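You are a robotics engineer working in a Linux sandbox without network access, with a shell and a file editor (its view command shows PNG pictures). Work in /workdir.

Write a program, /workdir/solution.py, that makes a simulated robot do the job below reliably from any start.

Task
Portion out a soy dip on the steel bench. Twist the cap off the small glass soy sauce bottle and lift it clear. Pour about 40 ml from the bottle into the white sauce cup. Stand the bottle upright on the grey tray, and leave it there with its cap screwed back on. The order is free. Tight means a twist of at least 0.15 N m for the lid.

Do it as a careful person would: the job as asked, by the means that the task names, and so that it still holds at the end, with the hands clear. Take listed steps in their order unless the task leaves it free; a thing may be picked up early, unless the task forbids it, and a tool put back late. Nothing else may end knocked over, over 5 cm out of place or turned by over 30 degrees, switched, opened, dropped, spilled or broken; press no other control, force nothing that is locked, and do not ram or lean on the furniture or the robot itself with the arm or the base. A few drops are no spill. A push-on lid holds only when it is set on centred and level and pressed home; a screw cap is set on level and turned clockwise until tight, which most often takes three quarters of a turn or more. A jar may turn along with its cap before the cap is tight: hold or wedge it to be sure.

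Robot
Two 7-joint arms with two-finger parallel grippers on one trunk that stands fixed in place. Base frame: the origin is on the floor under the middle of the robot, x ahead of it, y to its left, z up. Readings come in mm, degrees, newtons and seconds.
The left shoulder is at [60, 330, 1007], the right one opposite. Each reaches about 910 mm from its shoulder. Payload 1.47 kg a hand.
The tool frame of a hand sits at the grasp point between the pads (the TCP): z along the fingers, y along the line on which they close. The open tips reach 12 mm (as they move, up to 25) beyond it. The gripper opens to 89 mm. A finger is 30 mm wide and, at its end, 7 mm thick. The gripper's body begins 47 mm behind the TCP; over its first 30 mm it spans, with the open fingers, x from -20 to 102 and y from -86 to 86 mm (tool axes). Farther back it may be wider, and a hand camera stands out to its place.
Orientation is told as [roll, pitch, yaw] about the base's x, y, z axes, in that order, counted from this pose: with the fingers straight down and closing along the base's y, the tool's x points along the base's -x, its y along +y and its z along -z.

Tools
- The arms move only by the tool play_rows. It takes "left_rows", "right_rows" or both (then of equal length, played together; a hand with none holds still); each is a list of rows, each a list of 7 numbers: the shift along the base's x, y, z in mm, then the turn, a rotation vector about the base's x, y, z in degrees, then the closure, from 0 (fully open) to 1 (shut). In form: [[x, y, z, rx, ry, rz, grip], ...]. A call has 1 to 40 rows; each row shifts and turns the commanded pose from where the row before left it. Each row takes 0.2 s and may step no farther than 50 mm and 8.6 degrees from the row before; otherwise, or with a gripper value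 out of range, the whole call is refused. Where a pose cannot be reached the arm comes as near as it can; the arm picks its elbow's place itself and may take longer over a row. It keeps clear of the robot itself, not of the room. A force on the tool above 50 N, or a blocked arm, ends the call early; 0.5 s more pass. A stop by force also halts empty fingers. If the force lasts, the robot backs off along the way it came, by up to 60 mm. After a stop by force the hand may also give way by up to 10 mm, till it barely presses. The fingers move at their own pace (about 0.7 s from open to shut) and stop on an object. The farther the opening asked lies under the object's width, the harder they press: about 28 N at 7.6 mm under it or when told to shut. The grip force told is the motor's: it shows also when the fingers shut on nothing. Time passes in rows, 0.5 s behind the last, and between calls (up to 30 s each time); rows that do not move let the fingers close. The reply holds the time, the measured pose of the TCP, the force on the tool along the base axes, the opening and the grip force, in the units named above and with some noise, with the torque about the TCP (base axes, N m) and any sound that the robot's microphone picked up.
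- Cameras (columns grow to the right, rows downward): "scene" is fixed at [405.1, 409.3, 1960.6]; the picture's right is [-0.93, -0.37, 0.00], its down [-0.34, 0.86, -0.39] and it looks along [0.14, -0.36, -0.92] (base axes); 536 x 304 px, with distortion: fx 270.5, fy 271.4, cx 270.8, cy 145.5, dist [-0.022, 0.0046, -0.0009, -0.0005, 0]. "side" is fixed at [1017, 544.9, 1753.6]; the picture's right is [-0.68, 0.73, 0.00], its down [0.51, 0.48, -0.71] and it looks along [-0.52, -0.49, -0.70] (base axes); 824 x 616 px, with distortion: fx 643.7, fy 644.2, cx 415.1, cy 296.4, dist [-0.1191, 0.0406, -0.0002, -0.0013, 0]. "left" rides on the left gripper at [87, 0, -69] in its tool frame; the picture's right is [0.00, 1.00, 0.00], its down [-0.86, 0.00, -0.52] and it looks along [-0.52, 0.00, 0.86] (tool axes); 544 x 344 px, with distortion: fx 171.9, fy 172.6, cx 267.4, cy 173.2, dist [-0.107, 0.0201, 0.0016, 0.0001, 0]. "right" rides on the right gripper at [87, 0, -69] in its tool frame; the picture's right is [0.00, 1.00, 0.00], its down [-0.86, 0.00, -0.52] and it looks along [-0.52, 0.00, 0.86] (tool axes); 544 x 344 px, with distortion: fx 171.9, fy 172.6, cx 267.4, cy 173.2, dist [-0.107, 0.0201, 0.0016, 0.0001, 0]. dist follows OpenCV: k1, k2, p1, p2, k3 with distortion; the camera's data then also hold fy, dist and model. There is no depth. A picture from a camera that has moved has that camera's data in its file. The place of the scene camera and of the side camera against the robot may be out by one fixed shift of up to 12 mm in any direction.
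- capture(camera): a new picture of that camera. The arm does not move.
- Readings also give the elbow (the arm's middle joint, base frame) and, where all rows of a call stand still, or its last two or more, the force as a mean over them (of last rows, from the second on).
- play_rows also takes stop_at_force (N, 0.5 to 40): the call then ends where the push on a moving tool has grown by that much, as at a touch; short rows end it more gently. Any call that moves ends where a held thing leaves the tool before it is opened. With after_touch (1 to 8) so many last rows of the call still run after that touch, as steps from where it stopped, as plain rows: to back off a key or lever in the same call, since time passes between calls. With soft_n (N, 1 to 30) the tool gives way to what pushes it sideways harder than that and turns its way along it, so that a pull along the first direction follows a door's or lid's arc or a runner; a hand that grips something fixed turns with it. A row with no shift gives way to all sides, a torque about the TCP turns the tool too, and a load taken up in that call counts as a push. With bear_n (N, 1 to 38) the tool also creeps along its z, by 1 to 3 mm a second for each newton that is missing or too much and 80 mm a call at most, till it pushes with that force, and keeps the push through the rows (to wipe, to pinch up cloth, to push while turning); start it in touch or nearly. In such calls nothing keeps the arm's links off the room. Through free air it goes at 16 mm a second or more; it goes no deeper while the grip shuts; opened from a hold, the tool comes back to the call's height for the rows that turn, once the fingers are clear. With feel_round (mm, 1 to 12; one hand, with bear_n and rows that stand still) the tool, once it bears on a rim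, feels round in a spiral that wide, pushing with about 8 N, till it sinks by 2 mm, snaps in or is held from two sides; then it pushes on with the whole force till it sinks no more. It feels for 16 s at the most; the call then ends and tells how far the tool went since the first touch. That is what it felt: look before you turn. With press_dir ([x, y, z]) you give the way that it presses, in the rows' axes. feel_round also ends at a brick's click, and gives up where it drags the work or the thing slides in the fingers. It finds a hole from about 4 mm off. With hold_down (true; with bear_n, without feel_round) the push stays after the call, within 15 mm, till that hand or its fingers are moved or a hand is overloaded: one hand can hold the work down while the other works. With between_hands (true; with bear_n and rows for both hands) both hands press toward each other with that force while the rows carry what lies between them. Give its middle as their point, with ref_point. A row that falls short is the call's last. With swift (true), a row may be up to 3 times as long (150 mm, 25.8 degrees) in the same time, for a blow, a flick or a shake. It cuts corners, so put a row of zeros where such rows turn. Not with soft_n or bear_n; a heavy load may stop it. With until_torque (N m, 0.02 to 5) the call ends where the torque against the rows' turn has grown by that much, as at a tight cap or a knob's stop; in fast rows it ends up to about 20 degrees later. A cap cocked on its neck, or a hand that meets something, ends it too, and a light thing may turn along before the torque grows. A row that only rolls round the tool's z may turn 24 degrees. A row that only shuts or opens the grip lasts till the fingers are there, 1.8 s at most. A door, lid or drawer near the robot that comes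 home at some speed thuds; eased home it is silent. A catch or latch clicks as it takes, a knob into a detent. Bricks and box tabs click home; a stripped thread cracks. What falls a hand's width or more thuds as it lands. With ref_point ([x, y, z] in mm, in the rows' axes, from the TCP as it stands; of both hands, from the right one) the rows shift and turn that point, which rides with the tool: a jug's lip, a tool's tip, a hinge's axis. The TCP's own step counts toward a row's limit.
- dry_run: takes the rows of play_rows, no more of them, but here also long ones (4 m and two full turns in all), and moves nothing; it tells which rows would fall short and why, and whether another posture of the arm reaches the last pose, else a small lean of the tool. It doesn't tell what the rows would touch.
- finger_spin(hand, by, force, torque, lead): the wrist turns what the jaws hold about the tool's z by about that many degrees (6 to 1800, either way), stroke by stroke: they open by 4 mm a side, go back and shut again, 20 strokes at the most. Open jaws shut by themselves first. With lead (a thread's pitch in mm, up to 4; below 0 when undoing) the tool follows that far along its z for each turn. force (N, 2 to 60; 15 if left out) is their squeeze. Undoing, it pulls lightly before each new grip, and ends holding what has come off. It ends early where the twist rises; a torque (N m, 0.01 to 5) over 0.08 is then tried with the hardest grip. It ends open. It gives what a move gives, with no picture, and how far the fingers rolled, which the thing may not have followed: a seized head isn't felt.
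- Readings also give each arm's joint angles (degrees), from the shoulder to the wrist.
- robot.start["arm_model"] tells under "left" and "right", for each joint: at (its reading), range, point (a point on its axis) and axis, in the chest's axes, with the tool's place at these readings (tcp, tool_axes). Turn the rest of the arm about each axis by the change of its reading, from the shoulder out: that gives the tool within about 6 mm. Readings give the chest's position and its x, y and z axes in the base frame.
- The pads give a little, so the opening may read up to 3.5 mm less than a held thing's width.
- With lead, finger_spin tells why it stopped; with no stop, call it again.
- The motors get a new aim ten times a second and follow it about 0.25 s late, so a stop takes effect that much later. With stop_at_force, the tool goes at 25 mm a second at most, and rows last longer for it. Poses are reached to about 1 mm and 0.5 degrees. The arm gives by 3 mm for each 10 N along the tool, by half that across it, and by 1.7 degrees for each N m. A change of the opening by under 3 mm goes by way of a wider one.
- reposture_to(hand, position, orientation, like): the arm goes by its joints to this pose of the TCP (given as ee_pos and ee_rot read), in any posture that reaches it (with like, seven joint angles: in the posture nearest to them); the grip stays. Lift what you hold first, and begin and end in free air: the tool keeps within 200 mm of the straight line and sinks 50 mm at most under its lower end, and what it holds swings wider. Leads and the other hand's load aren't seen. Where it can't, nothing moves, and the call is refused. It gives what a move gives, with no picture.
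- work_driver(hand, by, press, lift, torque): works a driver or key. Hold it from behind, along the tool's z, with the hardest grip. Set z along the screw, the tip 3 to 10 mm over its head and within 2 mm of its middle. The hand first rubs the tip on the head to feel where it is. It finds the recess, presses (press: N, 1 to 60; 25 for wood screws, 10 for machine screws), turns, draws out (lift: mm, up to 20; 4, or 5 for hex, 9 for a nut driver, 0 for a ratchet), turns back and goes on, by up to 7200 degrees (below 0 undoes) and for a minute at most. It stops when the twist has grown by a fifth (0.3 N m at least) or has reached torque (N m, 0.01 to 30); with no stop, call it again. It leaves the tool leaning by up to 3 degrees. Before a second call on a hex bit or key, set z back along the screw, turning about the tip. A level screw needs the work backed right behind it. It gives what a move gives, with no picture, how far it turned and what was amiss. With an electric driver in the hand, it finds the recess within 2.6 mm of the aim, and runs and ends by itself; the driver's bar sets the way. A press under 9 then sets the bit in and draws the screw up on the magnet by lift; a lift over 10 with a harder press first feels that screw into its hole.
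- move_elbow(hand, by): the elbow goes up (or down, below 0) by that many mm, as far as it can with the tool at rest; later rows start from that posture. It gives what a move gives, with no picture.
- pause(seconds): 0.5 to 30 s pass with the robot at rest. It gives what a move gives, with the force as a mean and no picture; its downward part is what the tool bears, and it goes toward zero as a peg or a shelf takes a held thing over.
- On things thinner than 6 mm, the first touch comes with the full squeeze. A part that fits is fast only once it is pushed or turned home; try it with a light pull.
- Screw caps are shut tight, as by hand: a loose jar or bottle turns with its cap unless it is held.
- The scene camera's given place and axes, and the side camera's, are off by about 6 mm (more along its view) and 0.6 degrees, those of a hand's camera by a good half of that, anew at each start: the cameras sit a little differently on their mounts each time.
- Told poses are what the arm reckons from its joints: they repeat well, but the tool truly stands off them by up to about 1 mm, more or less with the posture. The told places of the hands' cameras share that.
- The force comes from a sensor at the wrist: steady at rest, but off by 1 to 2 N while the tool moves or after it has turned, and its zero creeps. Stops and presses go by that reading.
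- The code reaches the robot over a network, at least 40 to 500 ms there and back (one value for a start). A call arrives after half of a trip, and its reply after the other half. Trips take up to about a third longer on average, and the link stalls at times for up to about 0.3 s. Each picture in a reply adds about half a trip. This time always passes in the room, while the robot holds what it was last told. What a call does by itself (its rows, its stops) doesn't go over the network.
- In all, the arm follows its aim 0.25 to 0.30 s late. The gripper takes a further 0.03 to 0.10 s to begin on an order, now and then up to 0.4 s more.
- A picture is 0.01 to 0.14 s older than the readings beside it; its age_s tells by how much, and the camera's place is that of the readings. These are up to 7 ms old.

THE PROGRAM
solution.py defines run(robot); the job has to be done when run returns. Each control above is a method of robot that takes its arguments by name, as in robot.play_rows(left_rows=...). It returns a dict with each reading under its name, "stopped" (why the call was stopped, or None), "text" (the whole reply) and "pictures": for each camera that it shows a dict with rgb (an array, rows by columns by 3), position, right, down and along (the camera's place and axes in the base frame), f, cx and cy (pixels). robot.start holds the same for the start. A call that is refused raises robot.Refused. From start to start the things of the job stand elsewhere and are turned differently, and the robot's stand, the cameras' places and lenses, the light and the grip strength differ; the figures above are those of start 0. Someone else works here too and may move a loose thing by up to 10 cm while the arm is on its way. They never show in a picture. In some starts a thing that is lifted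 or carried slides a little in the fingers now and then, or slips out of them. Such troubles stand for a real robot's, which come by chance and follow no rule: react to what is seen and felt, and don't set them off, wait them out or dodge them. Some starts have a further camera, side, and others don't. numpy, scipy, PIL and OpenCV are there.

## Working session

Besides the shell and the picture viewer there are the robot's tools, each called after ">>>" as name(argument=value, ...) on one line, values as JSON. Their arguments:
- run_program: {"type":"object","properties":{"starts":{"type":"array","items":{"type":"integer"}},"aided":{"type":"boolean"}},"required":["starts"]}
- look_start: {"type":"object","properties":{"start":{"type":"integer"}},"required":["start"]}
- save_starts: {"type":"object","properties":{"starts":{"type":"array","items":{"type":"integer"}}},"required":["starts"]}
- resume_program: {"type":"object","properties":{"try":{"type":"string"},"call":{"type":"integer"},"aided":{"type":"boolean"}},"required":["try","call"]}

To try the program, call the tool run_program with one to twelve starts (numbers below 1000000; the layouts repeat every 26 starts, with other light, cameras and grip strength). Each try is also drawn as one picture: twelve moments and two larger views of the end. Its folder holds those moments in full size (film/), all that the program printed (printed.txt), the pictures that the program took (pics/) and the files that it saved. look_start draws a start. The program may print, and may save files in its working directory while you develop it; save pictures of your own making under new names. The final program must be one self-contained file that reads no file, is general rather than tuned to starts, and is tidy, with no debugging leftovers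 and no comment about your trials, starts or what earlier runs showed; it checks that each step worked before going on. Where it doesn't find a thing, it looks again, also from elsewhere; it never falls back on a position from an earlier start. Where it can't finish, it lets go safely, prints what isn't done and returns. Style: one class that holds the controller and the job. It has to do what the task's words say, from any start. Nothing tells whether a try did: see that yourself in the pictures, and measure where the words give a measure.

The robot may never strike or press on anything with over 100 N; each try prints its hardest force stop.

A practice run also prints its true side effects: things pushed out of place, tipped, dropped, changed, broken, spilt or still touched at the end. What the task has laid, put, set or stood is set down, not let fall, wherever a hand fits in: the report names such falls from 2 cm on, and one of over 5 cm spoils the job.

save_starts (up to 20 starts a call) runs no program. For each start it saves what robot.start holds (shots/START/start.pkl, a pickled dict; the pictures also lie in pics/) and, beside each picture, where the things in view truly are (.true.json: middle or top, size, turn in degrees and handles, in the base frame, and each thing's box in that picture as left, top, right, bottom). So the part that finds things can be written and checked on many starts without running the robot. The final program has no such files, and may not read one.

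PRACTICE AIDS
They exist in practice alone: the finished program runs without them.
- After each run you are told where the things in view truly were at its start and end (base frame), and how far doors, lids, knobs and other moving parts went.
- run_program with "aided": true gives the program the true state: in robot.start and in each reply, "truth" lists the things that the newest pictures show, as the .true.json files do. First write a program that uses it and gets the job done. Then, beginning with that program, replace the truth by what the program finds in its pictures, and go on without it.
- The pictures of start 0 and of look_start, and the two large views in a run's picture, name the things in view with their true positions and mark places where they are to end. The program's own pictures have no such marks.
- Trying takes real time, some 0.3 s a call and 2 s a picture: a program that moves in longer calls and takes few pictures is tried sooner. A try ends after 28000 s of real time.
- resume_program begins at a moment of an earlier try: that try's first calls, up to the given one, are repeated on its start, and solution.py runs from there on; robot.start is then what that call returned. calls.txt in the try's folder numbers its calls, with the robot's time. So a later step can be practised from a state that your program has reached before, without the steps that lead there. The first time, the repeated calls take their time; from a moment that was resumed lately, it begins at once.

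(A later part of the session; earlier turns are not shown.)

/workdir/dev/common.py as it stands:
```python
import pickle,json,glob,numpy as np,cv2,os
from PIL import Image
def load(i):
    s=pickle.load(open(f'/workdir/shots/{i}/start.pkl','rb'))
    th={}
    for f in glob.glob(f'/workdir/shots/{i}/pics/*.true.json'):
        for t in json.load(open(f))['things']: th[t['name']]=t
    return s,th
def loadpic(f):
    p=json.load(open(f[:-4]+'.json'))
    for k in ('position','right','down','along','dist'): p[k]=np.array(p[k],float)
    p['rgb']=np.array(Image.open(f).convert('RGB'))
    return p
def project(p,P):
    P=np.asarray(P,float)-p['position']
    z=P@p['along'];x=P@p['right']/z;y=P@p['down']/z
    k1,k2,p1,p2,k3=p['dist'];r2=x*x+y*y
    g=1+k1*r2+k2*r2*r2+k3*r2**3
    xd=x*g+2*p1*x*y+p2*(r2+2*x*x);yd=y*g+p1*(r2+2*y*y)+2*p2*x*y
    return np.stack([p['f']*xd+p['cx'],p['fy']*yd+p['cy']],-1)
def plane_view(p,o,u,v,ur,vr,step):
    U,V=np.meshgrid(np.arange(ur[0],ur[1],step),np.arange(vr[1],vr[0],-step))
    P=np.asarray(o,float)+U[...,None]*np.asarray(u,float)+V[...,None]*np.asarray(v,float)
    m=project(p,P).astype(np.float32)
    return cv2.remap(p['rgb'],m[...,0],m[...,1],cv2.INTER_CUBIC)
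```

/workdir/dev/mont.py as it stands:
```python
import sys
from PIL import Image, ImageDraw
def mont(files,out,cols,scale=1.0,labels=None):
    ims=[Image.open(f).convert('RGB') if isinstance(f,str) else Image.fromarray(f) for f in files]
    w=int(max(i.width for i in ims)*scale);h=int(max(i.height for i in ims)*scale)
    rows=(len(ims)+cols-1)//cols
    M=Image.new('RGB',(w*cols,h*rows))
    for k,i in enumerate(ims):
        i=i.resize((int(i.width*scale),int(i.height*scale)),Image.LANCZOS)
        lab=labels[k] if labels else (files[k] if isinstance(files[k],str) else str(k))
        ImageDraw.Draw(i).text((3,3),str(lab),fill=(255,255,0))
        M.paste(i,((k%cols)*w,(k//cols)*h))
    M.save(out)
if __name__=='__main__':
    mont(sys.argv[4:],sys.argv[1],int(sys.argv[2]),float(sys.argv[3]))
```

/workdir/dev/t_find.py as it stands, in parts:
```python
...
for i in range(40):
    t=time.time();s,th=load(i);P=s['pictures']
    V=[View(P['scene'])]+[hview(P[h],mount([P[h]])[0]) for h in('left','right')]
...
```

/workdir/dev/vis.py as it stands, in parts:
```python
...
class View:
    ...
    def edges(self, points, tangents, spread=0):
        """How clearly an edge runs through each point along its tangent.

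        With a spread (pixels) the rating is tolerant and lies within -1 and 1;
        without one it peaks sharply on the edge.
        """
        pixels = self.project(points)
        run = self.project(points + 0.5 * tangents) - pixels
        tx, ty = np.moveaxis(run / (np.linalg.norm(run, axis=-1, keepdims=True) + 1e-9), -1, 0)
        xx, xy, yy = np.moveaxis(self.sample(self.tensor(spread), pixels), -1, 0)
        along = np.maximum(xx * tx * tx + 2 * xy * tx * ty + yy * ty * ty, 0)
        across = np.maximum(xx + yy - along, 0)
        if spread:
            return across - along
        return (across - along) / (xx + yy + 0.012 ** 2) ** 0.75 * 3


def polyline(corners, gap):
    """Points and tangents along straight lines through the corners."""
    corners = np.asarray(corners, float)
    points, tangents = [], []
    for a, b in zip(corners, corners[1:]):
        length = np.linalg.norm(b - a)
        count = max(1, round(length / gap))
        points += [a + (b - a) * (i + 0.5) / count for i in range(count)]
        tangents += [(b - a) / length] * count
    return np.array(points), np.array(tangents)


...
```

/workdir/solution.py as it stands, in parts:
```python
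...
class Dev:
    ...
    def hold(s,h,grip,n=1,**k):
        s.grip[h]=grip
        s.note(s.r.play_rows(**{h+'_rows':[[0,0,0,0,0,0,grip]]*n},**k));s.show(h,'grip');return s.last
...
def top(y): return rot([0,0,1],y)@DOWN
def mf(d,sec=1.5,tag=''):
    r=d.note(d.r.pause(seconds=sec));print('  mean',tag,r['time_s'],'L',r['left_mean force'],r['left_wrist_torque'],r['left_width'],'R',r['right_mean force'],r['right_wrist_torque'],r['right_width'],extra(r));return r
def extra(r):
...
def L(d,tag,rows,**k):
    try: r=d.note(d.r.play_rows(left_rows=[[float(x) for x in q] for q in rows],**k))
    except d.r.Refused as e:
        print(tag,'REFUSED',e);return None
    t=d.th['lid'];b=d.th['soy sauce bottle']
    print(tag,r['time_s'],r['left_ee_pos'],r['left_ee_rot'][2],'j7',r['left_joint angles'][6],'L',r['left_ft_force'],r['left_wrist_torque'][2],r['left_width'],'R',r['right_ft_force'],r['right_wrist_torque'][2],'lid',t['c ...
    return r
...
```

```bash
cd /workdir && cat > dev/prog.py <<'E'
"""Portion out a soy dip: uncap the bottle, pour 40 ml into the cup, recap it on the tray.

The right hand holds the bottle from the side and pours by weight; the left hand works
the cap from above. Things are found by matching their outlines in the pictures.
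Lengths are in mm, angles in degrees, forces in N and torques in N m.
"""
import itertools
from types import SimpleNamespace

import cv2
import numpy as np
from scipy.ndimage import maximum_filter
from scipy.spatial.transform import Rotation

UP = np.array([0.0, 0.0, 1.0])
FINGERS_DOWN = np.diag([-1.0, 1.0, -1.0])
SHOULDERS = {"left": np.array([60.0, 330.0]), "right": np.array([60.0, -330.0])}
CAMERA_AT = np.array([86.8, 0.0, -68.4])
CAMERA_AXES = np.array([[0.0, 1.0, 0.0], [-0.856, 0.0, -0.517], [-0.517, 0.0, 0.856]])
OPEN_FINGER = np.array([[-14, 44.45, -21], [-14, 44.45, 11.6], [14, 44.45, 11.6],
                        [14, 52.5, 13.6], [16, 53, -24]])
OPEN, ROUND_BOTTLE, ROUND_CAP, SHUT = 0.0, 0.35, 0.52, 1.0

BENCH = 940.0
TRAY_FLOOR = BENCH + 4.0
TRAY_HALF = np.array([135.0, 190.0])
BODY_RADIUS, RING_HEIGHT, MOUTH_HEIGHT, CAP_HEIGHT = 23.0, 163.0, 183.0, 186.0
CARRY_HEIGHT = 70.0
PAD_DEPTH = 4.0

PORTION_ML = 40.0
NEWTONS_PER_ML = 0.0113
ML_PER_DEGREE = 7.6

# A round thing is a tint (how its surroundings differ from it in log colour) and the parts
# of its outline: (kind, radius, height or range of heights, number of points).
DARK = np.array([2.0, 3.0, 2.0])
PALE = np.array([-2.0, -14.0, 12.0])
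CAP = (DARK, [("side", 13.6, 165, 184, 4), ("far", 13.3, 186, 6), ("near", 13.3, 163, 6)])
RING = (DARK, [("side", 13.5, 163.8, 166, 5), ("near", 13.3, 163, 14), ("side", 11.0, 140, 158, 3)])
BODY = [("side", 22.0, 8, 92, 8), ("near", 22.0, 3, 4)]
CAPPED_BOTTLE = (DARK, CAP[1] + BODY + [("far", 19.0, 101, 4)])
OPEN_BOTTLE = (DARK, BODY + [("near", 13.3, 163, 6), ("side", 13.0, 164, 180, 3)])
CUP = (PALE, [("far", 41.0, 47.5, 14), ("near", 41.0, 46.5, 14), ("side", 40.5, 38, 46, 1)])


def rotation(axis, angle):
    return Rotation.from_rotvec(np.radians(angle) * np.asarray(axis, float)).as_matrix()


def heading(yaw):
    return rotation(UP, yaw)[:, 0]


def from_side(yaw, pitch):
    """Tool axes with the fingers along yaw, pitched down, and the camera on top."""
    return rotation(UP, yaw + 180) @ rotation([0, 1, 0], 90 - pitch) @ FINGERS_DOWN


def from_above(yaw):
    return rotation(UP, yaw) @ FINGERS_DOWN


def bearing(place):
    """Direction and distance of a place from the right shoulder."""
    x, y = place[:2] - SHOULDERS["right"]
    return np.degrees(np.arctan2(y, x)), np.hypot(x, y)


def grid(*ranges):
    return np.stack(np.meshgrid(*ranges, indexing="ij"), -1)


def climb(rate, start, span, steps=5, rounds=4):
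    """Best parameters near start and their rating, on ever finer grids."""
    best, span = np.array(start, float), np.array(span, float)
    for _ in range(rounds):
        trials = best + grid(*[np.linspace(-s, s, steps if s else 1) for s in span]).reshape(-1, len(best))
        ratings = rate(trials)
        best, span, steps = trials[np.argmax(ratings)], span * 2.2 / (steps - 1), 5
    return best, float(ratings.max())


def polyline(corners, gap):
    """Points and tangents along straight lines through the corners."""
    points, tangents = [], []
    for a, b in zip(corners, corners[1:]):
        length = np.linalg.norm(b - a)
        count = max(1, round(length / gap))
        points += [a + (b - a) * (i + 0.5) / count for i in range(count)]
        tangents += [(b - a) / length] * count
    return np.array(points), np.array(tangents)


def make_view(picture):
    """A picture prepared for matching, with its camera."""
    image = cv2.GaussianBlur(np.log(np.asarray(picture["rgb"], np.float32) + 20.0), (0, 0), 0.8)
    gx, gy = cv2.Scharr(image, -1, 1, 0) / 32, cv2.Scharr(image, -1, 0, 1) / 32
    sharp = np.stack([gx * gx, gx * gy, gy * gy], -1).mean(2)
    loose = sharp / (sharp[..., :1] + sharp[..., 2:] + 0.02 ** 2)
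    return SimpleNamespace(
        position=np.array(picture["position"], float),
        axes=np.array([picture[key] for key in ("right", "down", "along")], float),
        focal=np.array([picture["f"], picture.get("fy", picture["f"])]),
        centre=np.array([picture["cx"], picture["cy"]]),
        dist=np.array(picture.get("dist", np.zeros(5)), float),
        image=image, sharp=sharp, loose=cv2.GaussianBlur(loose, (0, 0), 1.2),
        clear=np.pad(np.ones(np.subtract(image.shape[:2], 4), np.float32), 2), fixed=True)


def reframed(view, origin, axes):
    """The same view, told in a frame with this origin and these axes (columns)."""
    return SimpleNamespace(**{**vars(view), "position": (view.position - origin) @ axes,
                              "axes": view.axes @ axes})


def project(view, points):
    local = np.float32(points - view.position) @ np.float32(view.axes.T)
    depth = np.maximum(local[..., 2], 1.0)
    x, y = local[..., 0] / depth, local[..., 1] / depth
    k1, k2, p1, p2, k3 = np.float32(view.dist)
    r2 = np.minimum(x * x + y * y, 9.0)
    gain = 1 + r2 * (k1 + r2 * (k2 + r2 * k3))
    bent = np.stack([x * gain + 2 * p1 * x * y + p2 * (r2 + 2 * x * x),
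                     y * gain + p1 * (r2 + 2 * y * y) + 2 * p2 * x * y], -1)
    return bent * np.float32(view.focal) + np.float32(view.centre)


def sample(image, pixels):
    flat = pixels.reshape(-1, 2)
    values = cv2.remap(image, np.resize(flat, (len(flat) // 1024 + 1, 1024, 2)), None, cv2.INTER_LINEAR)
    return values.reshape((-1,) + image.shape[2:])[:len(flat)].reshape(pixels.shape[:-1] + image.shape[2:])


def hide_gripper(view, width):
    """Mark what the hand's own gripper covers; the view is told in the tool frame."""
    half, tip = width / 2, np.interp(width, [0, 45, 89], [25, 22, 12])
    blocks = [list(itertools.product((-20, 37), (-34, 34), (-47, -62)))]
    for side in (-1, 1):
        finger = list(itertools.product((-15, 15), (side * half, side * (half + 9)), (tip, tip - 50)))
        knuckle = list(itertools.product((-15, 15), (side * 30, side * (half + 45)), (tip - 85,)))
        blocks += [finger, finger[1::2] + knuckle]
    for block in blocks:
        cv2.fillConvexPoly(view.clear, cv2.convexHull(np.int32(project(view, np.array(block)))), 0)


def rate_edges(view, points, tangents, sharp):
    """How clearly an edge runs through each point along its tangent."""
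    pixels = project(view, points)
    run = project(view, points + 0.5 * tangents) - pixels
    tx, ty = run[..., 0], run[..., 1]
    xx, xy, yy = np.moveaxis(sample(view.sharp if sharp else view.loose, pixels), -1, 0)
    along = (xx * tx * tx + 2 * xy * tx * ty + yy * ty * ty) / (tx * tx + ty * ty + 1e-12)
    rating = xx + yy - 2 * along
    return 3 * rating / (xx + yy + 0.012 ** 2) ** 0.75 if sharp else rating


def rate_outline(view, points, tangents, outward, tint, sharp):
    """Mean rating of outlines (by the row): their edges and the step in colour across them."""
    outer, inner = project(view, points + outward), project(view, points - outward)
    step = (sample(view.image, outer) - sample(view.image, inner)) @ tint
    seen = sample(view.clear, outer) * sample(view.clear, inner)
    return ((rate_edges(view, points, tangents, sharp) + 0.5 * np.tanh(step)) * seen).mean(-1)


def silhouette(parts, feet, eye):
    """Outlines of upright round things as seen from eye: points, tangents, outward ways."""
    to_eye = eye - feet
    facing = np.arctan2(to_eye[:, 1:2], to_eye[:, :1])
    distance = np.hypot(to_eye[:, 1:2], to_eye[:, :1]) + 1e-6
    pieces = []
    for kind, radius, *heights, count in parts:
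        grazing = np.arccos(np.minimum(radius / distance, 0.5))
        if kind == "side":
            angle = facing + grazing * np.repeat([-1, 1], count)
            height = np.tile(np.linspace(*heights, count), 2)
        else:
            fan = np.linspace(-1, 1, 2 * count + 1)[1::2]
            angle = facing + (fan * grazing if kind == "near" else np.pi + fan * (np.pi - grazing))
            height = np.full(count, heights[0])
        cos, sin, zero = np.cos(angle), np.sin(angle), np.zeros_like(angle)
        radial = np.stack([cos, sin, zero], -1)
        tangent = np.stack([zero, zero, zero + 1] if kind == "side" else [-sin, cos, zero], -1)
        outward = radial + UP * {"side": 0, "far": 0.7, "near": -0.7}[kind]
        pieces.append((feet[:, None] + radius * radial + height[:, None] * UP, tangent, outward))
    return [np.concatenate(piece, 1) for piece in zip(*pieces)]


def rate_round(view, thing, feet, sharp=False):
    """How well the round thing fits the view when it stands at each of the feet."""
    tint, parts = thing
    points, tangents, outward = silhouette(parts, feet, view.position)
    gap = np.clip(np.linalg.norm(points[:, :1] - view.position, axis=-1, keepdims=True) / 60, 1.5, 4.0)
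    return rate_outline(view, points, tangents, gap * outward, tint, sharp)


def rate_tray(view, poses):
    """How well the tray's rim fits the view at each pose (x, y, yaw)."""
    x, y = TRAY_HALF
    half = np.array([[-x, 25 - y, 0], [-x, y - 25, 0], [25 - x, y, 0], [x - 25, y, 0]])
    points, tangents = polyline(np.concatenate([half, -half, half[:1]]), 30)
    turns = Rotation.from_rotvec(-poses[:, 2:] * UP, degrees=True).as_matrix()
    points = points @ turns + (poses * [1, 1, 0] + (BENCH + 18) * UP)[:, None]
    return rate_outline(view, points, tangents @ turns, 7 * np.cross(UP, tangents) @ turns, DARK, False)


def best_on_grid(views, rate, trials):
    """The trial that suits all views best; the fixed cameras are given some slack."""
    total = 0
    for view in views:
        ratings = rate(view, trials.reshape(-1, 3)).reshape(trials.shape[:-1])
        total = total + (0.7 * maximum_filter(ratings, (5, 5, 1)) if view.fixed else ratings)
    return trials.reshape(-1, 3), total.ravel()


class SoyDip:
    """The controller and the job."""

    def __init__(self, robot):
        self.robot = robot
        self.now = robot.start
        self.aim = {hand: self.pose(hand) for hand in SHOULDERS}
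        self.closure = {hand: OPEN for hand in SHOULDERS}
        self.mounts = {hand: self.measure_mount(robot.start["pictures"][hand]) for hand in SHOULDERS}
        self.bottle = self.cup = self.tray = self.spot = None
        self.grip_height = self.grip_pitch = None
        self.cap_seat = self.ring_then = None
        self.uncapped = self.recapped = False
        self.poured = 0.0

    # Moving and feeling

    def pose(self, hand):
        turn = Rotation.from_euler("xyz", self.now[hand + "_ee_rot"], degrees=True)
        return np.array(self.now[hand + "_ee_pos"], float), turn.as_matrix() @ FINGERS_DOWN

    def play(self, hand, steps, **options):
        """Play steps (shift and turn) and keep track of the aim; tell whether a stop ended them."""
        for first in range(0, len(steps), 40):
            part = np.array(steps[first:first + 40], float)
            rows = [step + [self.closure[hand]] for step in part.tolist()]
            self.now = self.robot.play_rows(**{hand + "_rows": rows}, **options)
            place, axes = self.aim[hand]
            for step in part:
                place, axes = place + step[:3], rotation(step[3:], 1) @ axes
            astray = np.linalg.norm(place - self.pose(hand)[0])
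            adrift = self.now["stopped"] or astray > 5 or "bear_n" in options
            self.aim[hand] = self.pose(hand) if adrift else (place, axes)
            if self.now["stopped"] and options:
                return True
            if self.now["stopped"] or (astray > 15 and not options):
                raise RuntimeError(f"the {hand} hand did not get there ({self.now['stopped']})")
        return False

    def move(self, hand, *poses, step=40.0, turn=8.0, **options):
        """Go through the poses (place, axes) in straight lines."""
        steps = []
        for (start, before), (end, after) in zip((self.aim[hand],) + poses, poses):
            way = np.r_[end - start, Rotation.from_matrix(after @ before.T).as_rotvec(degrees=True)]
            count = int(max(np.linalg.norm(way[:3]) / step, np.linalg.norm(way[3:]) / turn)) + 1
            steps += [way / count] * count
        return self.play(hand, steps, **options)

    def shift(self, hand, by, **options):
        place, axes = self.aim[hand]
        return self.move(hand, (place + by, axes), **options)

    def probe(self, hand, stages, force):
        """Go up or down in stages (distance, length of a step); tell whether something resisted."""
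        steps = []
        for distance, step in stages:
            count = int(abs(distance) / step) + 1
            steps += [[0, 0, distance / count, 0, 0, 0]] * count
        return self.play(hand, steps, stop_at_force=force)

    def twist(self, angle, step, pitch=0.0, **options):
        """Roll the left hand anticlockwise, rising with a thread of this pitch."""
        count = int(abs(angle) / step) + 1
        axis = -self.aim["left"][1][:, 2]
        return self.play("left", [np.r_[axis * pitch / 360, axis] * angle / count] * count, **options)

    def wrist_room(self, way):
        """How far the left wrist can still roll anticlockwise (way 1) or clockwise (way -1)."""
        return way * 163 - self.now["left_joint angles"][6]

    def grip(self, hand, closure):
        self.closure[hand] = closure
        self.play(hand, [np.zeros(6)])

    def reposture(self, hand, place, axes, like):
        angles = Rotation.from_matrix(axes @ FINGERS_DOWN).as_euler("xyz", degrees=True)
        self.now = self.robot.reposture_to(hand=hand, position=[float(x) for x in place],
                                           orientation=angles.tolist(), like=[float(x) for x in like])
        self.aim[hand] = self.pose(hand) if self.now["stopped"] else (np.array(place, float), axes)

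    def load(self, rows=6):
        """Mean force on the right hand at rest."""
        self.play("right", [np.zeros(6)] * rows, stop_at_force=20)
        return np.array(self.now.get("right_mean force", self.now["right_ft_force"]))

    def holds_bottle(self):
        return self.closure["right"] == SHUT and 39 < self.now["right_width"] < 50

    def holds_cap(self):
        return self.closure["left"] == SHUT and 23 < self.now["left_width"] < 31

    @staticmethod
    def require(condition, trouble):
        if not condition:
            raise RuntimeError(trouble)

    # Seeing

    @staticmethod
    def measure_mount(picture):
        """Where a hand camera truly sits in its tool frame, by the outline of the open fingers."""
        view = make_view(picture)
        view.position, view.axes = np.zeros(3), CAMERA_AXES
        fingers = [polyline(OPEN_FINGER * [1, side, 1], 2) for side in (-1, 1)]
        points, tangents = map(np.concatenate, zip(*fingers))
        place = CAMERA_AT
        for sharp, span, steps in ((False, [13, 11, 13], 15), (True, [2.5, 1, 2], 9)):
            place, _ = climb(lambda at: rate_edges(view, points - at[:, None], tangents, sharp).mean(1),
                             place, span, steps)
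        return place

    def view(self, camera, picture=None):
        """A new picture (or the given one, taken where the hands now are), ready for matching."""
        view = make_view(picture or self.robot.capture(camera=camera)["pictures"][camera])
        if camera in SHOULDERS:
            tool = view.axes.T @ CAMERA_AXES
            origin = view.position - tool @ CAMERA_AT
            view.position, view.fixed = origin + tool @ self.mounts[camera], False
            hide_gripper(reframed(view, origin, tool), self.now[camera + "_width"])
        return view

    def all_views(self):
        return [self.view(camera) for camera in self.robot.start["pictures"]]

    def scan(self, views, thing, ruled_out=()):
        """The most likely place of a round thing on the whole bench."""
        trials = grid(np.arange(480, 920, 7.0), np.arange(-600, 420, 7.0), [BENCH])
        places, ratings = best_on_grid(views, lambda view, feet: rate_round(view, thing, feet), trials)
        for place in ruled_out:
            ratings[np.linalg.norm(places - place, axis=1) < 40] = -np.inf
        return places[np.argmax(ratings)]

    def sight(self, thing, near):
        """Where the right camera sees a round thing that is expected near a place, or None."""
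        view = self.view("right")
        step = np.linalg.norm(view.position - near - 100 * UP) / 70
        for span, enough in ((20, 0.75), (130, 0.5)):
            steps = np.arange(-span, span + step, step)
            feet = near + grid(steps, steps, [0]).reshape(-1, 3)
            place, rating = climb(lambda at: rate_round(view, thing, at),
                                  feet[np.argmax(rate_round(view, thing, feet))], [step, step, 0], rounds=2)
            if rating > enough:
                return climb(lambda at: rate_round(view, thing, at, True), place, [2, 2, 0])[0]
        return None

    def find_tray(self, views):
        """Find the tray, and on it the spot nearest its middle that both hands reach."""
        trials = grid(np.arange(500, 800, 10.0), np.arange(100, 600, 10.0), np.arange(-20, 21, 4.0))
        if self.tray is not None:
            place, rating = climb(lambda at: sum(rate_tray(view, at) for view in views), self.tray, [10, 10, 2])
            if rating > 0.4 * len(views):
                return
        poses, ratings = best_on_grid(views, rate_tray, trials)
        self.require(ratings.max() > 0.2 * len(views), "the tray is not to be seen")
        self.tray = poses[np.argmax(ratings)]
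        x, y = TRAY_HALF - 50
        offsets = grid(np.linspace(-x, x, 35), np.linspace(-y, y, 57), [0]).reshape(-1, 3)
        spots = np.r_[self.tray[:2], TRAY_FLOOR] + offsets @ rotation(UP, self.tray[2]).T
        strain = sum(np.maximum(np.linalg.norm(spots[:, :2] - SHOULDERS[hand], axis=1) - reach, 0)
                     for hand, reach in (("left", 552), ("right", 840)))
        self.spot = spots[np.argmin(strain / 20 + np.sum((offsets[:, :2] / [x, y]) ** 2, axis=1))]

    def see_ring(self):
        """Place of the dark ring on the held bottle's neck; notes how the bottle sits in the hand."""
        place, axes = self.pose("right")
        pad = place + PAD_DEPTH * axes[:, 2]
        frame = axes @ from_side(0, self.grip_pitch).T
        view = reframed(self.view("right"), pad, frame)
        thing = RING if self.uncapped else (DARK, RING[1] + [("side", 13.7, 169, 180, 4)])
        foot, rating = climb(lambda at: rate_round(view, thing, at), -self.grip_height * UP, [2, 1, 2], 7, 2)
        if rating < 0.9:
            feet = grid(np.arange(-24, 25, 1.5), [-1.5, 0, 1.5], np.arange(-125, -60, 0.7)).reshape(-1, 3)
            foot, rating = climb(lambda at: rate_round(view, thing, at),
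                                 feet[np.argmax(rate_round(view, thing, feet))], [2, 1, 1], rounds=2)
        self.require(rating > 0.5, "the bottle's neck is not to be seen")
        foot, _ = climb(lambda at: rate_round(view, thing, at, True), foot, [1.5, 0.6, 0.6], 7)
        ring = foot + RING_HEIGHT * UP
        if np.hypot(ring[0], foot[2] + self.grip_height) > 2.5:
            self.grip_height = RING_HEIGHT - np.hypot(ring[0], ring[2])
            self.grip_pitch -= np.degrees(np.arctan2(ring[0], ring[2]))
        return pad + frame @ ring

    # The bottle

    def carrying(self, foot, yaw, turn=np.eye(3)):
        """Pose of the right hand that puts the bottle's foot here, upright but for the turn."""
        axes = turn @ from_side(yaw, self.grip_pitch)
        return foot + self.grip_height * turn[:, 2] - PAD_DEPTH * axes[:, 2], axes

    def over_spot(self, height):
        return self.carrying(self.spot + height * UP, bearing(self.spot)[0] + 20)

    def survey(self):
        """Bring the arms into their working postures and find the three things."""
        views = [self.view(camera, picture) for camera, picture in self.robot.start["pictures"].items()]
        self.reposture("left", [450, 280, 1290], from_above(15), [8, 5, 0, 56, 0, 120, -157])
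        self.reposture("right", [520, -180, 1240], from_side(45, 50), [18, -21, -7, 108, 22, 60, -40])
        views += [self.view("left"), self.view("right")]
        self.find_tray([views[0]] + views[-2:])
        self.bottle, self.cup = self.scan(views, CAPPED_BOTTLE), self.scan(views, CUP)

    def approach_yaw(self):
        """A direction to take the bottle from that suits the arm and passes wide of the cup."""
        direction, distance = bearing(self.bottle)
        easiest = direction + np.interp(distance, [500, 800, 900], [52, 35, 18])

        def cost(yaw):
            along, across, _ = (self.cup - self.bottle) @ rotation(UP, yaw)
            return abs(yaw - easiest) + (max(0, 110 - abs(across)) if -330 < along < 0 else 0)

        leeway = np.interp(distance, [550, 720, 800, 900], [4, 14, 12, 3])
        return min(easiest + np.linspace(-leeway, leeway, 9), key=cost)

    def close_in(self, thing):
        """Bring the open hand up to the bottle by stages, looking at each; tell whether it got there."""
        stages = ((115, 235, 20), (115, 105, 10), (60, 84, 10))
        stage, yaw = 0, self.approach_yaw()
        for _ in range(10):
            back, height, pitch = stages[stage]
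            self.move("right", (self.bottle - back * heading(yaw) + height * UP, from_side(yaw, pitch)))
            place = self.sight(thing, self.bottle)
            moved = place is None or np.linalg.norm(place - self.bottle) > (25 if stage else 50)
            if moved and stage:
                self.shift("right", (stages[0][1] - height) * UP - 20 * heading(yaw))
            if place is None:
                return False
            self.bottle = place
            stage, yaw = (0, self.approach_yaw()) if moved else (stage + 1, yaw)
            if stage == len(stages):
                self.grip_height, self.grip_pitch = height, pitch
                place, axes = self.carrying(self.bottle, yaw)
                self.move("right", (place - 45 * heading(yaw), axes), (place, axes), step=16)
                return True
        return False

    def take_bottle(self):
        thing = OPEN_BOTTLE if self.uncapped else CAPPED_BOTTLE
        ruled_out = []
        while not self.close_in(thing):
            ruled_out.append(self.bottle)
            self.require(len(ruled_out) < 4, "the bottle is not to be found")
            self.look_from_elsewhere(len(ruled_out))
            self.bottle = self.scan(self.all_views(), thing, ruled_out)
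        self.grip("right", SHUT)
        self.require(self.holds_bottle(), "the fingers missed the bottle")

    def look_from_elsewhere(self, attempt):
        place = np.array([[600, -60, 1240], [600, -280, 1240], [520, -180, 1240]][attempt % 3], float)
        self.move("right", (place, from_side(bearing(place)[0] + 35, 45)))

    def lift_bottle(self):
        self.shift("right", CARRY_HEIGHT * UP, step=20)
        self.require(self.holds_bottle(), "the bottle slipped out")
        self.see_ring()

    def stand_bottle(self):
        """Set the bottle down on the tray, let it stand level and take a fresh hold."""
        self.move("right", self.over_spot(CARRY_HEIGHT), step=30)
        self.find_tray([self.view("left")])
        self.see_ring()
        self.move("right", self.over_spot(CARRY_HEIGHT), self.over_spot(25), step=20)
        for _ in range(3):
            self.require(self.holds_bottle(), "the bottle slipped out")
            self.see_ring()
            gap = self.aim["right"][0][2] - self.over_spot(0)[0][2]
            self.probe("right", [(min(4 - gap, 0), 4), (-12, 1.2)], 2.5)
            if self.load(2)[2] > -1.0:
                break
        else:
            raise RuntimeError("the tray does not take the bottle's weight")
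        self.grip("right", ROUND_BOTTLE)
        self.bottle = self.see_ring() * [1, 1, 0] + TRAY_FLOOR * UP
        self.grip_height, self.grip_pitch = 79.0, 5.0
        self.move("right", self.carrying(self.bottle, bearing(self.spot)[0] + 20), step=10, turn=3)
        self.grip("right", SHUT)
        self.require(self.holds_bottle(), "the bottle did not stay standing")

    # The cap

    def take_cap(self):
        """Centre the left hand on the cap, seen from two sides, and grip it."""
        foot = self.see_ring() - RING_HEIGHT * UP
        self.closure["left"] = ROUND_CAP
        self.move("left", (foot + (CAP_HEIGHT + 48) * UP, from_above(15)))
        self.twist(self.wrist_room(-1) + 90, 23)
        views = [self.view("left")]
        self.twist(-90, 23)
        views.append(self.view("left"))
        for sharp, span, steps in ((False, [5, 5, 2], 9), (True, [1.5, 1.5, 1], 5)):
            foot, rating = climb(lambda at: sum(rate_round(view, CAP, at, sharp) for view in views),
                                 foot, span, steps)
        self.require(rating > 0.6, "the cap is not to be seen")
        self.cap_seat = foot * [1, 1, 0] + (TRAY_FLOOR + CAP_HEIGHT + 3) * UP
        axes = self.aim["left"][1]
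        self.move("left", (self.cap_seat + 30 * UP, axes), (self.cap_seat, axes), step=16)

    def uncap(self):
        self.take_cap()
        for _ in range(4):
            self.grip("left", SHUT)
            self.require(self.holds_cap(), "the fingers missed the cap")
            self.twist(20, 6, pitch=3.7)
            self.twist(self.wrist_room(1), 20, pitch=3.7)
            if not self.probe("left", [(5, 1.3), (15, 4)], 4):
                break
            self.grip("left", ROUND_CAP)
            self.move("left", (self.cap_seat + 2 * UP, self.aim["left"][1]))
            self.twist(self.wrist_room(-1), 23)
        else:
            raise RuntimeError("the cap does not come off")
        self.shift("left", 25 * UP)
        self.require(self.holds_cap() and self.holds_bottle(), "the cap did not come away")
        self.uncapped = True
        self.move("left", (self.cap_seat + [-40, 120, 65], self.aim["left"][1]), step=30)
        self.ring_then = self.see_ring()

    def recap(self):
        seat = self.cap_seat + (self.see_ring() - self.ring_then) * [1, 1, 0]
        axes = self.aim["left"][1]
        self.move("left", (seat + 45 * UP, axes), (seat + 30 * UP, axes), step=25)
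        self.require(self.holds_cap(), "the cap slipped out")
        self.probe("left", [(-12, 4), (-22, 1.6)], 3)
        if self.pose("left")[0][2] > seat[2] + 8:
            self.play("left", [np.zeros(6)] * 2, bear_n=6, feel_round=5)
        self.twist(-225, 16, pitch=3.7, until_torque=0.2)
        self.twist(self.wrist_room(-1), 6, pitch=3.0, until_torque=0.18)
        for _ in range(6):
            self.twist(-5, 6)
            if self.now["left_wrist_torque"][2] > 0.33:
                break
        self.require(self.now["left_wrist_torque"][2] > 0.17, "the cap is not tight")
        self.recapped, self.uncapped = True, False

    # Pouring

    def pouring(self, tilt):
        """Pose of the right hand with the bottle tilted this far, its mouth over the cup."""
        yaw = bearing(self.cup)[0] + np.interp(tilt, [0, 35], [40, 60])
        turn = rotation(heading(yaw), tilt)
        sin, cos = np.sin(np.radians(tilt)), np.cos(np.radians(tilt))
        under_foot = np.interp(tilt, [35, 65], [CARRY_HEIGHT, 30])
        height = max(80.0, under_foot + MOUTH_HEIGHT * cos + BODY_RADIUS * sin)
        mouth = self.cup + np.interp(tilt, [0, 75], [30, 8]) * heading(yaw + 90) + height * UP
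        spin = rotation(UP, np.interp(tilt, [0, 60], [0, -25]))
        return self.carrying(mouth - MOUTH_HEIGHT * turn[:, 2], yaw, turn @ spin)

    def tip(self, start, end, turn):
        tilts = np.linspace(start, end, int(abs(end - start) / 12) + 2)[1:]
        self.move("right", *[self.pouring(tilt) for tilt in tilts], step=25, turn=turn)
        self.require(self.holds_bottle(), "the bottle slipped out")

    def pour(self):
        self.move("right", self.pouring(0), self.pouring(18), self.pouring(35), step=30, turn=7)
        place = self.sight(CUP, self.cup)
        self.require(place is not None, "the cup is not to be seen")
        self.cup = place
        self.see_ring()
        self.move("right", self.pouring(35), step=25)
        self.tip(35, 68, 7)
        self.see_ring()
        full = self.load(12)
        tilt, step = 68.0, 7.0
        while self.poured < PORTION_ML - 4:
            self.require(tilt < 105, "the bottle gives no more")
            self.tip(tilt, tilt + step, 1.6)
            tilt += step
            self.see_ring()
            self.poured = (self.load() - full)[2] / NEWTONS_PER_ML
            step = np.clip(0.55 * (PORTION_ML - self.poured) / ML_PER_DEGREE, 0.4, 3)
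        self.tip(tilt, tilt - 12, 5)
        self.poured = (self.load(12) - full)[2] / NEWTONS_PER_ML
        self.tip(tilt - 12, 35, 7)
        self.see_ring()
        self.tip(35, 0, 7)

    # The job

    def withdraw(self):
        self.grip("left", ROUND_CAP)
        place, axes = self.aim["left"]
        self.move("left", (place + 45 * UP, axes), (np.array([470.0, 340.0, 1270.0]), axes), step=30)
        self.grip("right", OPEN)
        place, axes = self.aim["right"]
        self.shift("right", -100 * axes[:, 2], step=25)
        place = self.sight(CAPPED_BOTTLE, self.bottle)
        self.shift("right", 150 * UP - 20 * axes[:, 2])
        self.require(place is not None, "the bottle is not standing on the tray")

    def run(self):
        self.survey()
        self.take_bottle()
        self.lift_bottle()
        self.stand_bottle()
        self.uncap()
        self.lift_bottle()
        self.pour()
        self.stand_bottle()
        self.recap()
        self.withdraw()
        print(f"Done: about {self.poured:.0f} ml poured.")


def run(robot):
    SoyDip(robot).run()
E
cat > dev/wrap.py <<'E'


# ---- dev wrapper
import time as _t, traceback as _tb
np.set_printoptions(precision=1,suppress=True,linewidth=200)
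class Spy:
    def __init__(s,r):
        s.r=r;s.start=r.start;s.Refused=r.Refused;s.th={};s.log=open('log.txt','w');s.n=0;s.note(r.start);s.last=r.start
    def note(s,r):
        for t in r.get('truth') or []:
            if isinstance(t,dict): s.th[t['name']]=t
    def w(s,*a): print(*a,file=s.log,flush=True)
    def tr(s):
        return ' '.join(f"{n[:3]}{t['centre']}y{t['yaw']:.0f}t{t['tilt']}" for n,t in s.th.items() if n in('soy sauce bottle','lid','sauce cup')).replace('.0','')
    def __getattr__(s,name):
        f=getattr(s.r,name)
        def g(**k):
            r=f(**k);s.note(r);s.n+=1
            if name=='capture': s.w(f'#{s.n} cap',k['camera']);return r
            s.last=r;h=k.get('hand') or ('left' if 'left_rows' in k else 'right')
            ex=[l[:110] for l in r['text'].split('\n') if not l.startswith(('left_','right_','chest','time_s','right joints','left joints'))]
            o={a:b for a,b in k.items() if not isinstance(b,list)}
            s.w(f'#{s.n}',r['time_s'],h[0],name[:4],len(k.get(h+'_rows',[])),o or '',r[h+'_ee_pos'],'q',np.int32(r[h+'_joint angles']),'F',r.get(h+'_mean force',r[h+'_ft_force']),'Tz',r[h+'_wrist_torque'][2],'w',r['left_width'],r['right_width'],r[h+'_finger_force'],s.tr(),ex or '')
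            return r
        return g
_climb=climb
def climb(*a,**k):
    b,r=_climb(*a,**k);SPY.w('      climb',b,'%.2f'%r);return b,r
def run(robot):
    global SPY
    SPY=Spy(robot)
    def wrap(n):
        f=getattr(SoyDip,n)
        def g(s,*a,**k):
            t=_t.process_time();SPY.w('  >',n)
            r=f(s,*a,**k)
            SPY.w('  <',n,r,'cpu %.1f'%(_t.process_time()-t),{'see_ring':(s.grip_height,s.grip_pitch),'find_tray':(s.tray,s.spot),'tip':(a,s.poured),'take_cap':s.cap_seat}.get(n,''));return r
        setattr(SoyDip,n,g)
    for n in 'scan sight find_tray see_ring take_bottle stand_bottle take_cap uncap recap tip pour withdraw recover fetch_cap'.split():
        if hasattr(SoyDip,n): wrap(n)
    try: SoyDip(SPY).run()
    except Exception: print(_tb.format_exc()[-600:])
E
cat > dev/mk.sh <<'E'
#!/bin/sh
cd /workdir; cat dev/prog.py dev/wrap.py > solution.py; python3 -c "import solution"
E
chmod +x dev/mk.sh; dev/mk.sh
python3 - <<'E'
import sys;sys.path.insert(0,'dev')
from common import load,loadpic
from prog import *
import kin,time
from mont import mont
print(np.allclose(from_side(30,12),kin.side(30,12)))
s,th=load(0)
t=time.time();m={h:SoyDip.measure_mount(s['pictures'][h]) for h in('left','right')};print({h:v-CAMERA_AT for h,v in m.items()},time.time()-t,list(s['pictures']))
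ims=[]
for f,h,w in(('004_start0/pics/009_right','right',89),('004_start0/pics/015_right','right',45),('007_start0/pics/063_left','left',27),('007_start0/pics/079_left','left',40)):
    p=loadpic('runs/'+f+'.png');J=SoyDip.__new__(SoyDip);J.mounts=m;J.now={h+'_width':w};v=J.view(h,p)
    im=p['rgb'].copy();im[...,0][v.clear==0]=200;ims.append(im)
mont(ims,'v/m1.png',2)
E
```

```text
True
{'left': array([ 0.4925692 , -2.39023661,  2.04178571]), 'right': array([-1.66808036, -0.25550446, -3.470125  ])} 0.12907743453979492 ['scene', 'right', 'left', 'side']
```

View /workdir/v/m1.png

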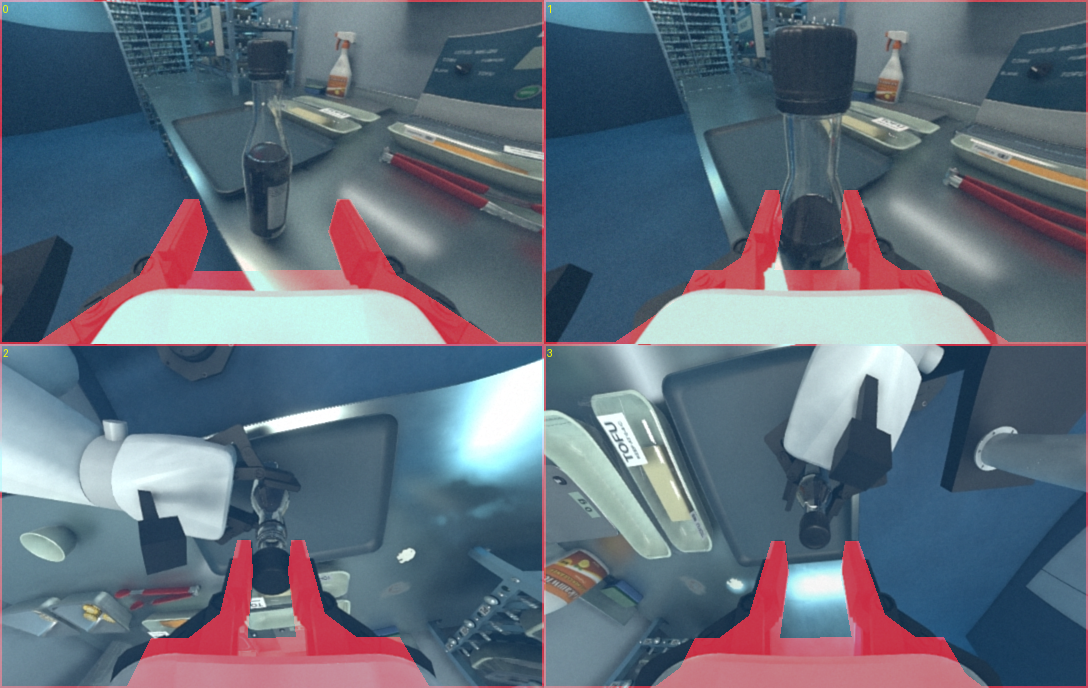

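```bash
cd /workdir && python3 - <<'E'
s=open('dev/prog.py').read()
s=s.replace("itertools.product((-20, 37), (-34, 34), (-47, -62))","itertools.product((-20, 31), (-36, 36), (-47, -62))").replace("side * (half + 45)), (tip - 85,)","side * (half + 48)), (tip - 78,)")
open('dev/prog.py','w').write(s)
E
cat > dev/off.py <<'E'
import sys;sys.path.insert(0,'/workdir/dev')
from common import load,loadpic
import prog,glob,json,os
from prog import *
from mont import mont
np.set_printoptions(precision=2,suppress=True,linewidth=200)
class Fake:
    def capture(s,camera): return {'pictures':{camera:s.pic}}
_m={}
def job(f,width=45):
    run=os.path.dirname(f);p=loadpic(f);J=SoyDip.__new__(SoyDip)
    if run not in _m: _m[run]={h:SoyDip.measure_mount(loadpic(f'{run}/000_{h}.png' if os.path.exists(f'{run}/000_{h}.png') else sorted(glob.glob('/workdir/runs/*_'+run.split('/')[-2].split('_')[1]+f'/pics/000_{h}.png'))[0])) for h in('left','right')}
    J.mounts=_m[run];J.robot=Fake();J.robot.pic=p;h=f[:-4].split('_')[-1]
    tool=np.array([p['right'],p['down'],p['along']]).T@CAMERA_AXES
    J.now={h+'_width':width,h+'_ee_pos':p['position']-tool@CAMERA_AT,h+'_ee_rot':Rotation.from_matrix(tool@FINGERS_DOWN).as_euler('xyz',degrees=True)}
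    return J,p
def draw(im,view,parts,foot,k=1,col=(255,0,0)):
    for u in project(view,silhouette(parts,np.array([foot],float),view.position)[0])[0]:
        cv2.circle(im,tuple(np.int32((u+.5)*k*16-8)),16,col,-1,cv2.LINE_AA,4)
    return im
E
python3 - <<'E'
import sys;sys.path.insert(0,'dev')
from off import *
_c=prog.climb
def cl(*a,**k):
    b,r=_c(*a,**k);print('    ',b,round(r,2));return b,r
prog.climb=cl
for f,u in(('004_start0/pics/015_right',0),('004_start0/pics/031_right',0),('007_start0/pics/078_right',0),('005_start0/pics/056_right',1),('006_start0/pics/077_right',1),('006_start0/pics/086_right',1),('006_start0/pics/177_right',1),('006_start0/pics/181_right',1)):
    J,p=job('runs/'+f+'.png');J.uncapped=u;J.grip_height=88;J.grip_pitch=5
    print(f,J.see_ring(),J.grip_height,J.grip_pitch)
J,p=job('runs/004_start0/pics/009_right.png',89);print(J.sight(CAPPED_BOTTLE,np.array([570,60,940.])),J.sight(CAPPED_BOTTLE,np.array([620,0,940.])))
J,p=job('runs/006_start0/pics/077_right.png');print(J.sight(CUP,np.array([640,-220,940.])),J.sight(CUP,np.array([620,-120,940.])))
E
dev/mk.sh
```

```text
     [ 87.05  -2.17 -66.08] 0.78
     [ 87.29  -2.39 -66.36] 1.13
     [ 84.94  -0.21 -71.55] 0.73
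     [ 85.13  -0.26 -71.87] 1.05
     [ -2.   0. -88.] 1.11
     [ -2.5   -0.14 -88.  ] 1.32
004_start0/pics/015_right [ 577.95   53.75 1102.33] 88 5
     [ -2.73   0.67 -88.97] 0.57
     [  -1.55    0.72 -101.82] 1.14
     [  -2.32    0.64 -101.27] 1.44
004_start0/pics/031_right [ 605.1   291.86 1106.16] 101.22173428097862 7.156812790457536
     [ 87.05  -2.17 -66.08] 0.78
     [ 87.29  -2.39 -66.36] 1.13
     [ 84.94  -0.21 -71.55] 0.73
     [ 85.13  -0.26 -71.87] 1.05
     [ -2.73   0.33 -89.33] 0.58
     [  -1.95    0.5  -101.67] 1.17
     [  -2.66    0.33 -101.33] 1.49
007_start0/pics/078_right [ 605.42  291.52 1105.95] 101.27451532507385 7.467025650773301
     [ 87.05  -2.17 -66.08] 0.78
     [ 87.29  -2.39 -66.36] 1.13
     [ 84.94  -0.21 -71.55] 0.73
     [ 85.13  -0.26 -71.87] 1.05
     [ -1.27  -1.   -90.73] 0.28
     [  -3.      0.78 -101.2 ] 1.09
     [  -2.35    0.57 -101.66] 1.51
005_start0/pics/056_right [ 605.67  291.9  1107.23] 101.61554849302219 7.192840655820137
     [ 87.05  -2.17 -66.08] 0.78
     [ 87.29  -2.39 -66.36] 1.13
     [ 84.94  -0.21 -71.55] 0.73
     [ 85.13  -0.26 -71.87] 1.05
     [ -2.07  -1.37 -88.97] 0.16
     [  -4.1     0.28 -102.05] 0.97
     [  -4.68    0.34 -101.56] 1.22
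006_start0/pics/077_right [ 622.99 -201.83 1100.94] 101.37800935209255 9.358603955503991
     [  0.3    1.37 -88.  ] 0.16
     [  -4.5     0.   -101.42] 1.18
     [  -4.28    0.   -101.65] 1.43
006_start0/pics/086_right [ 619.61 -194.81 1019.44] 101.49968851784153 8.985949588300358
     [  2.07   1.18 -87.7 ] 0.4
     [ -10.     0.5 -103. ] 1.22
     [  -9.5     0.38 -103.4 ] 1.52
006_start0/pics/177_right [ 616.08 -195.88 1030.56] 102.64761810831317 14.056529410613843
     [  2.73   0.85 -87.7 ] 0.16
     [  -8.55    0.22 -103.75] 0.95
     [  -8.78    0.33 -103.77] 1.26
006_start0/pics/181_right [ 618.48 -200.06 1098.85] 103.1235144234399 13.427144311907547
     [579.76  56.26 940.  ] 0.92
     [580.    57.22 940.  ] 0.98
     [603.32  20.5  940.  ] 0.16
     [579.74  56.14 940.  ] 0.92
     [579.5   56.44 940.  ] 0.98
[580.    57.22 940.  ] [579.5   56.44 940.  ]
     [ 641.91 -234.47  940.  ] 1.25
     [ 641.5  -234.09  940.  ] 1.38
     [ 640.85 -113.5   940.  ] 0.22
     [ 641.87 -234.54  940.  ] 1.25
     [ 641.62 -234.16  940.  ] 1.38
[ 641.5  -234.09  940.  ] [ 641.62 -234.16  940.  ]
```

>>> run_program(starts=[0], aided=true)

```text
start 0: the program ran to its end; ended at 139 s after 94 calls; force stops 0; side effects: soy is still touched; soy/cap is still touched; picture: runs/009_start0/film.png
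truly, at the start (base frame, mm): soy sauce bottle middle [577.0, 53.0, 1031.0], turned 80.0 degrees; sauce cup middle [633.0, -220.0, 964.0], turned -4.0 degrees; service tray middle [676.0, 302.0, 950.0], turned -90.0 degrees; lid middle [577.0, 53.0, 1117.0], turned 80.0 degrees
truly, at the end (base frame, mm): soy sauce bottle middle [602.0, 298.0, 1036.0], turned 83.0 degrees; sauce cup middle [633.0, -220.0, 964.0], turned -4.0 degrees; service tray middle [676.0, 302.0, 950.0], turned -90.0 degrees; lid middle [604.0, 304.0, 1137.0], turned 95.0 degrees; dish lid middle [875.0, 270.0, 987.0], turned -92.0 degrees; firm tofu block middle [875.0, 270.0, 957.0], turned -92.0 degrees; long dish middle [875.0, 270.0, 958.0], turned -92.0 degrees; long dish middle [995.0, 280.0, 958.0], turned -88.0 degrees
Traceback (most recent call last):
  File "solution.py", line 660, in run
    try: SoyDip(SPY).run()
         ~~~~~~~~~~~~~~~^^
  File "solution.py", line 613, in run
    self.recap()
    ~~~~~~~~~~^^
  File "solution.py", line 655, in g
    r=f(s,*a,**k)
  File "solution.py", line 546, in recap
    self.require(self.now["left_wrist_torque"][2] > 0.17, "the cap is not tight")
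    ~~~~~~~~~~~~^^^^^^^^^^^^^^^^^^^^^^^^^^^^^^^^^^^^^^^^^^^^^^^^^^^^^^^^^^^^^^^^^
  File "solution.py", line 310, in require
    raise RuntimeError(trouble)
RuntimeError: the cap is not tight
```

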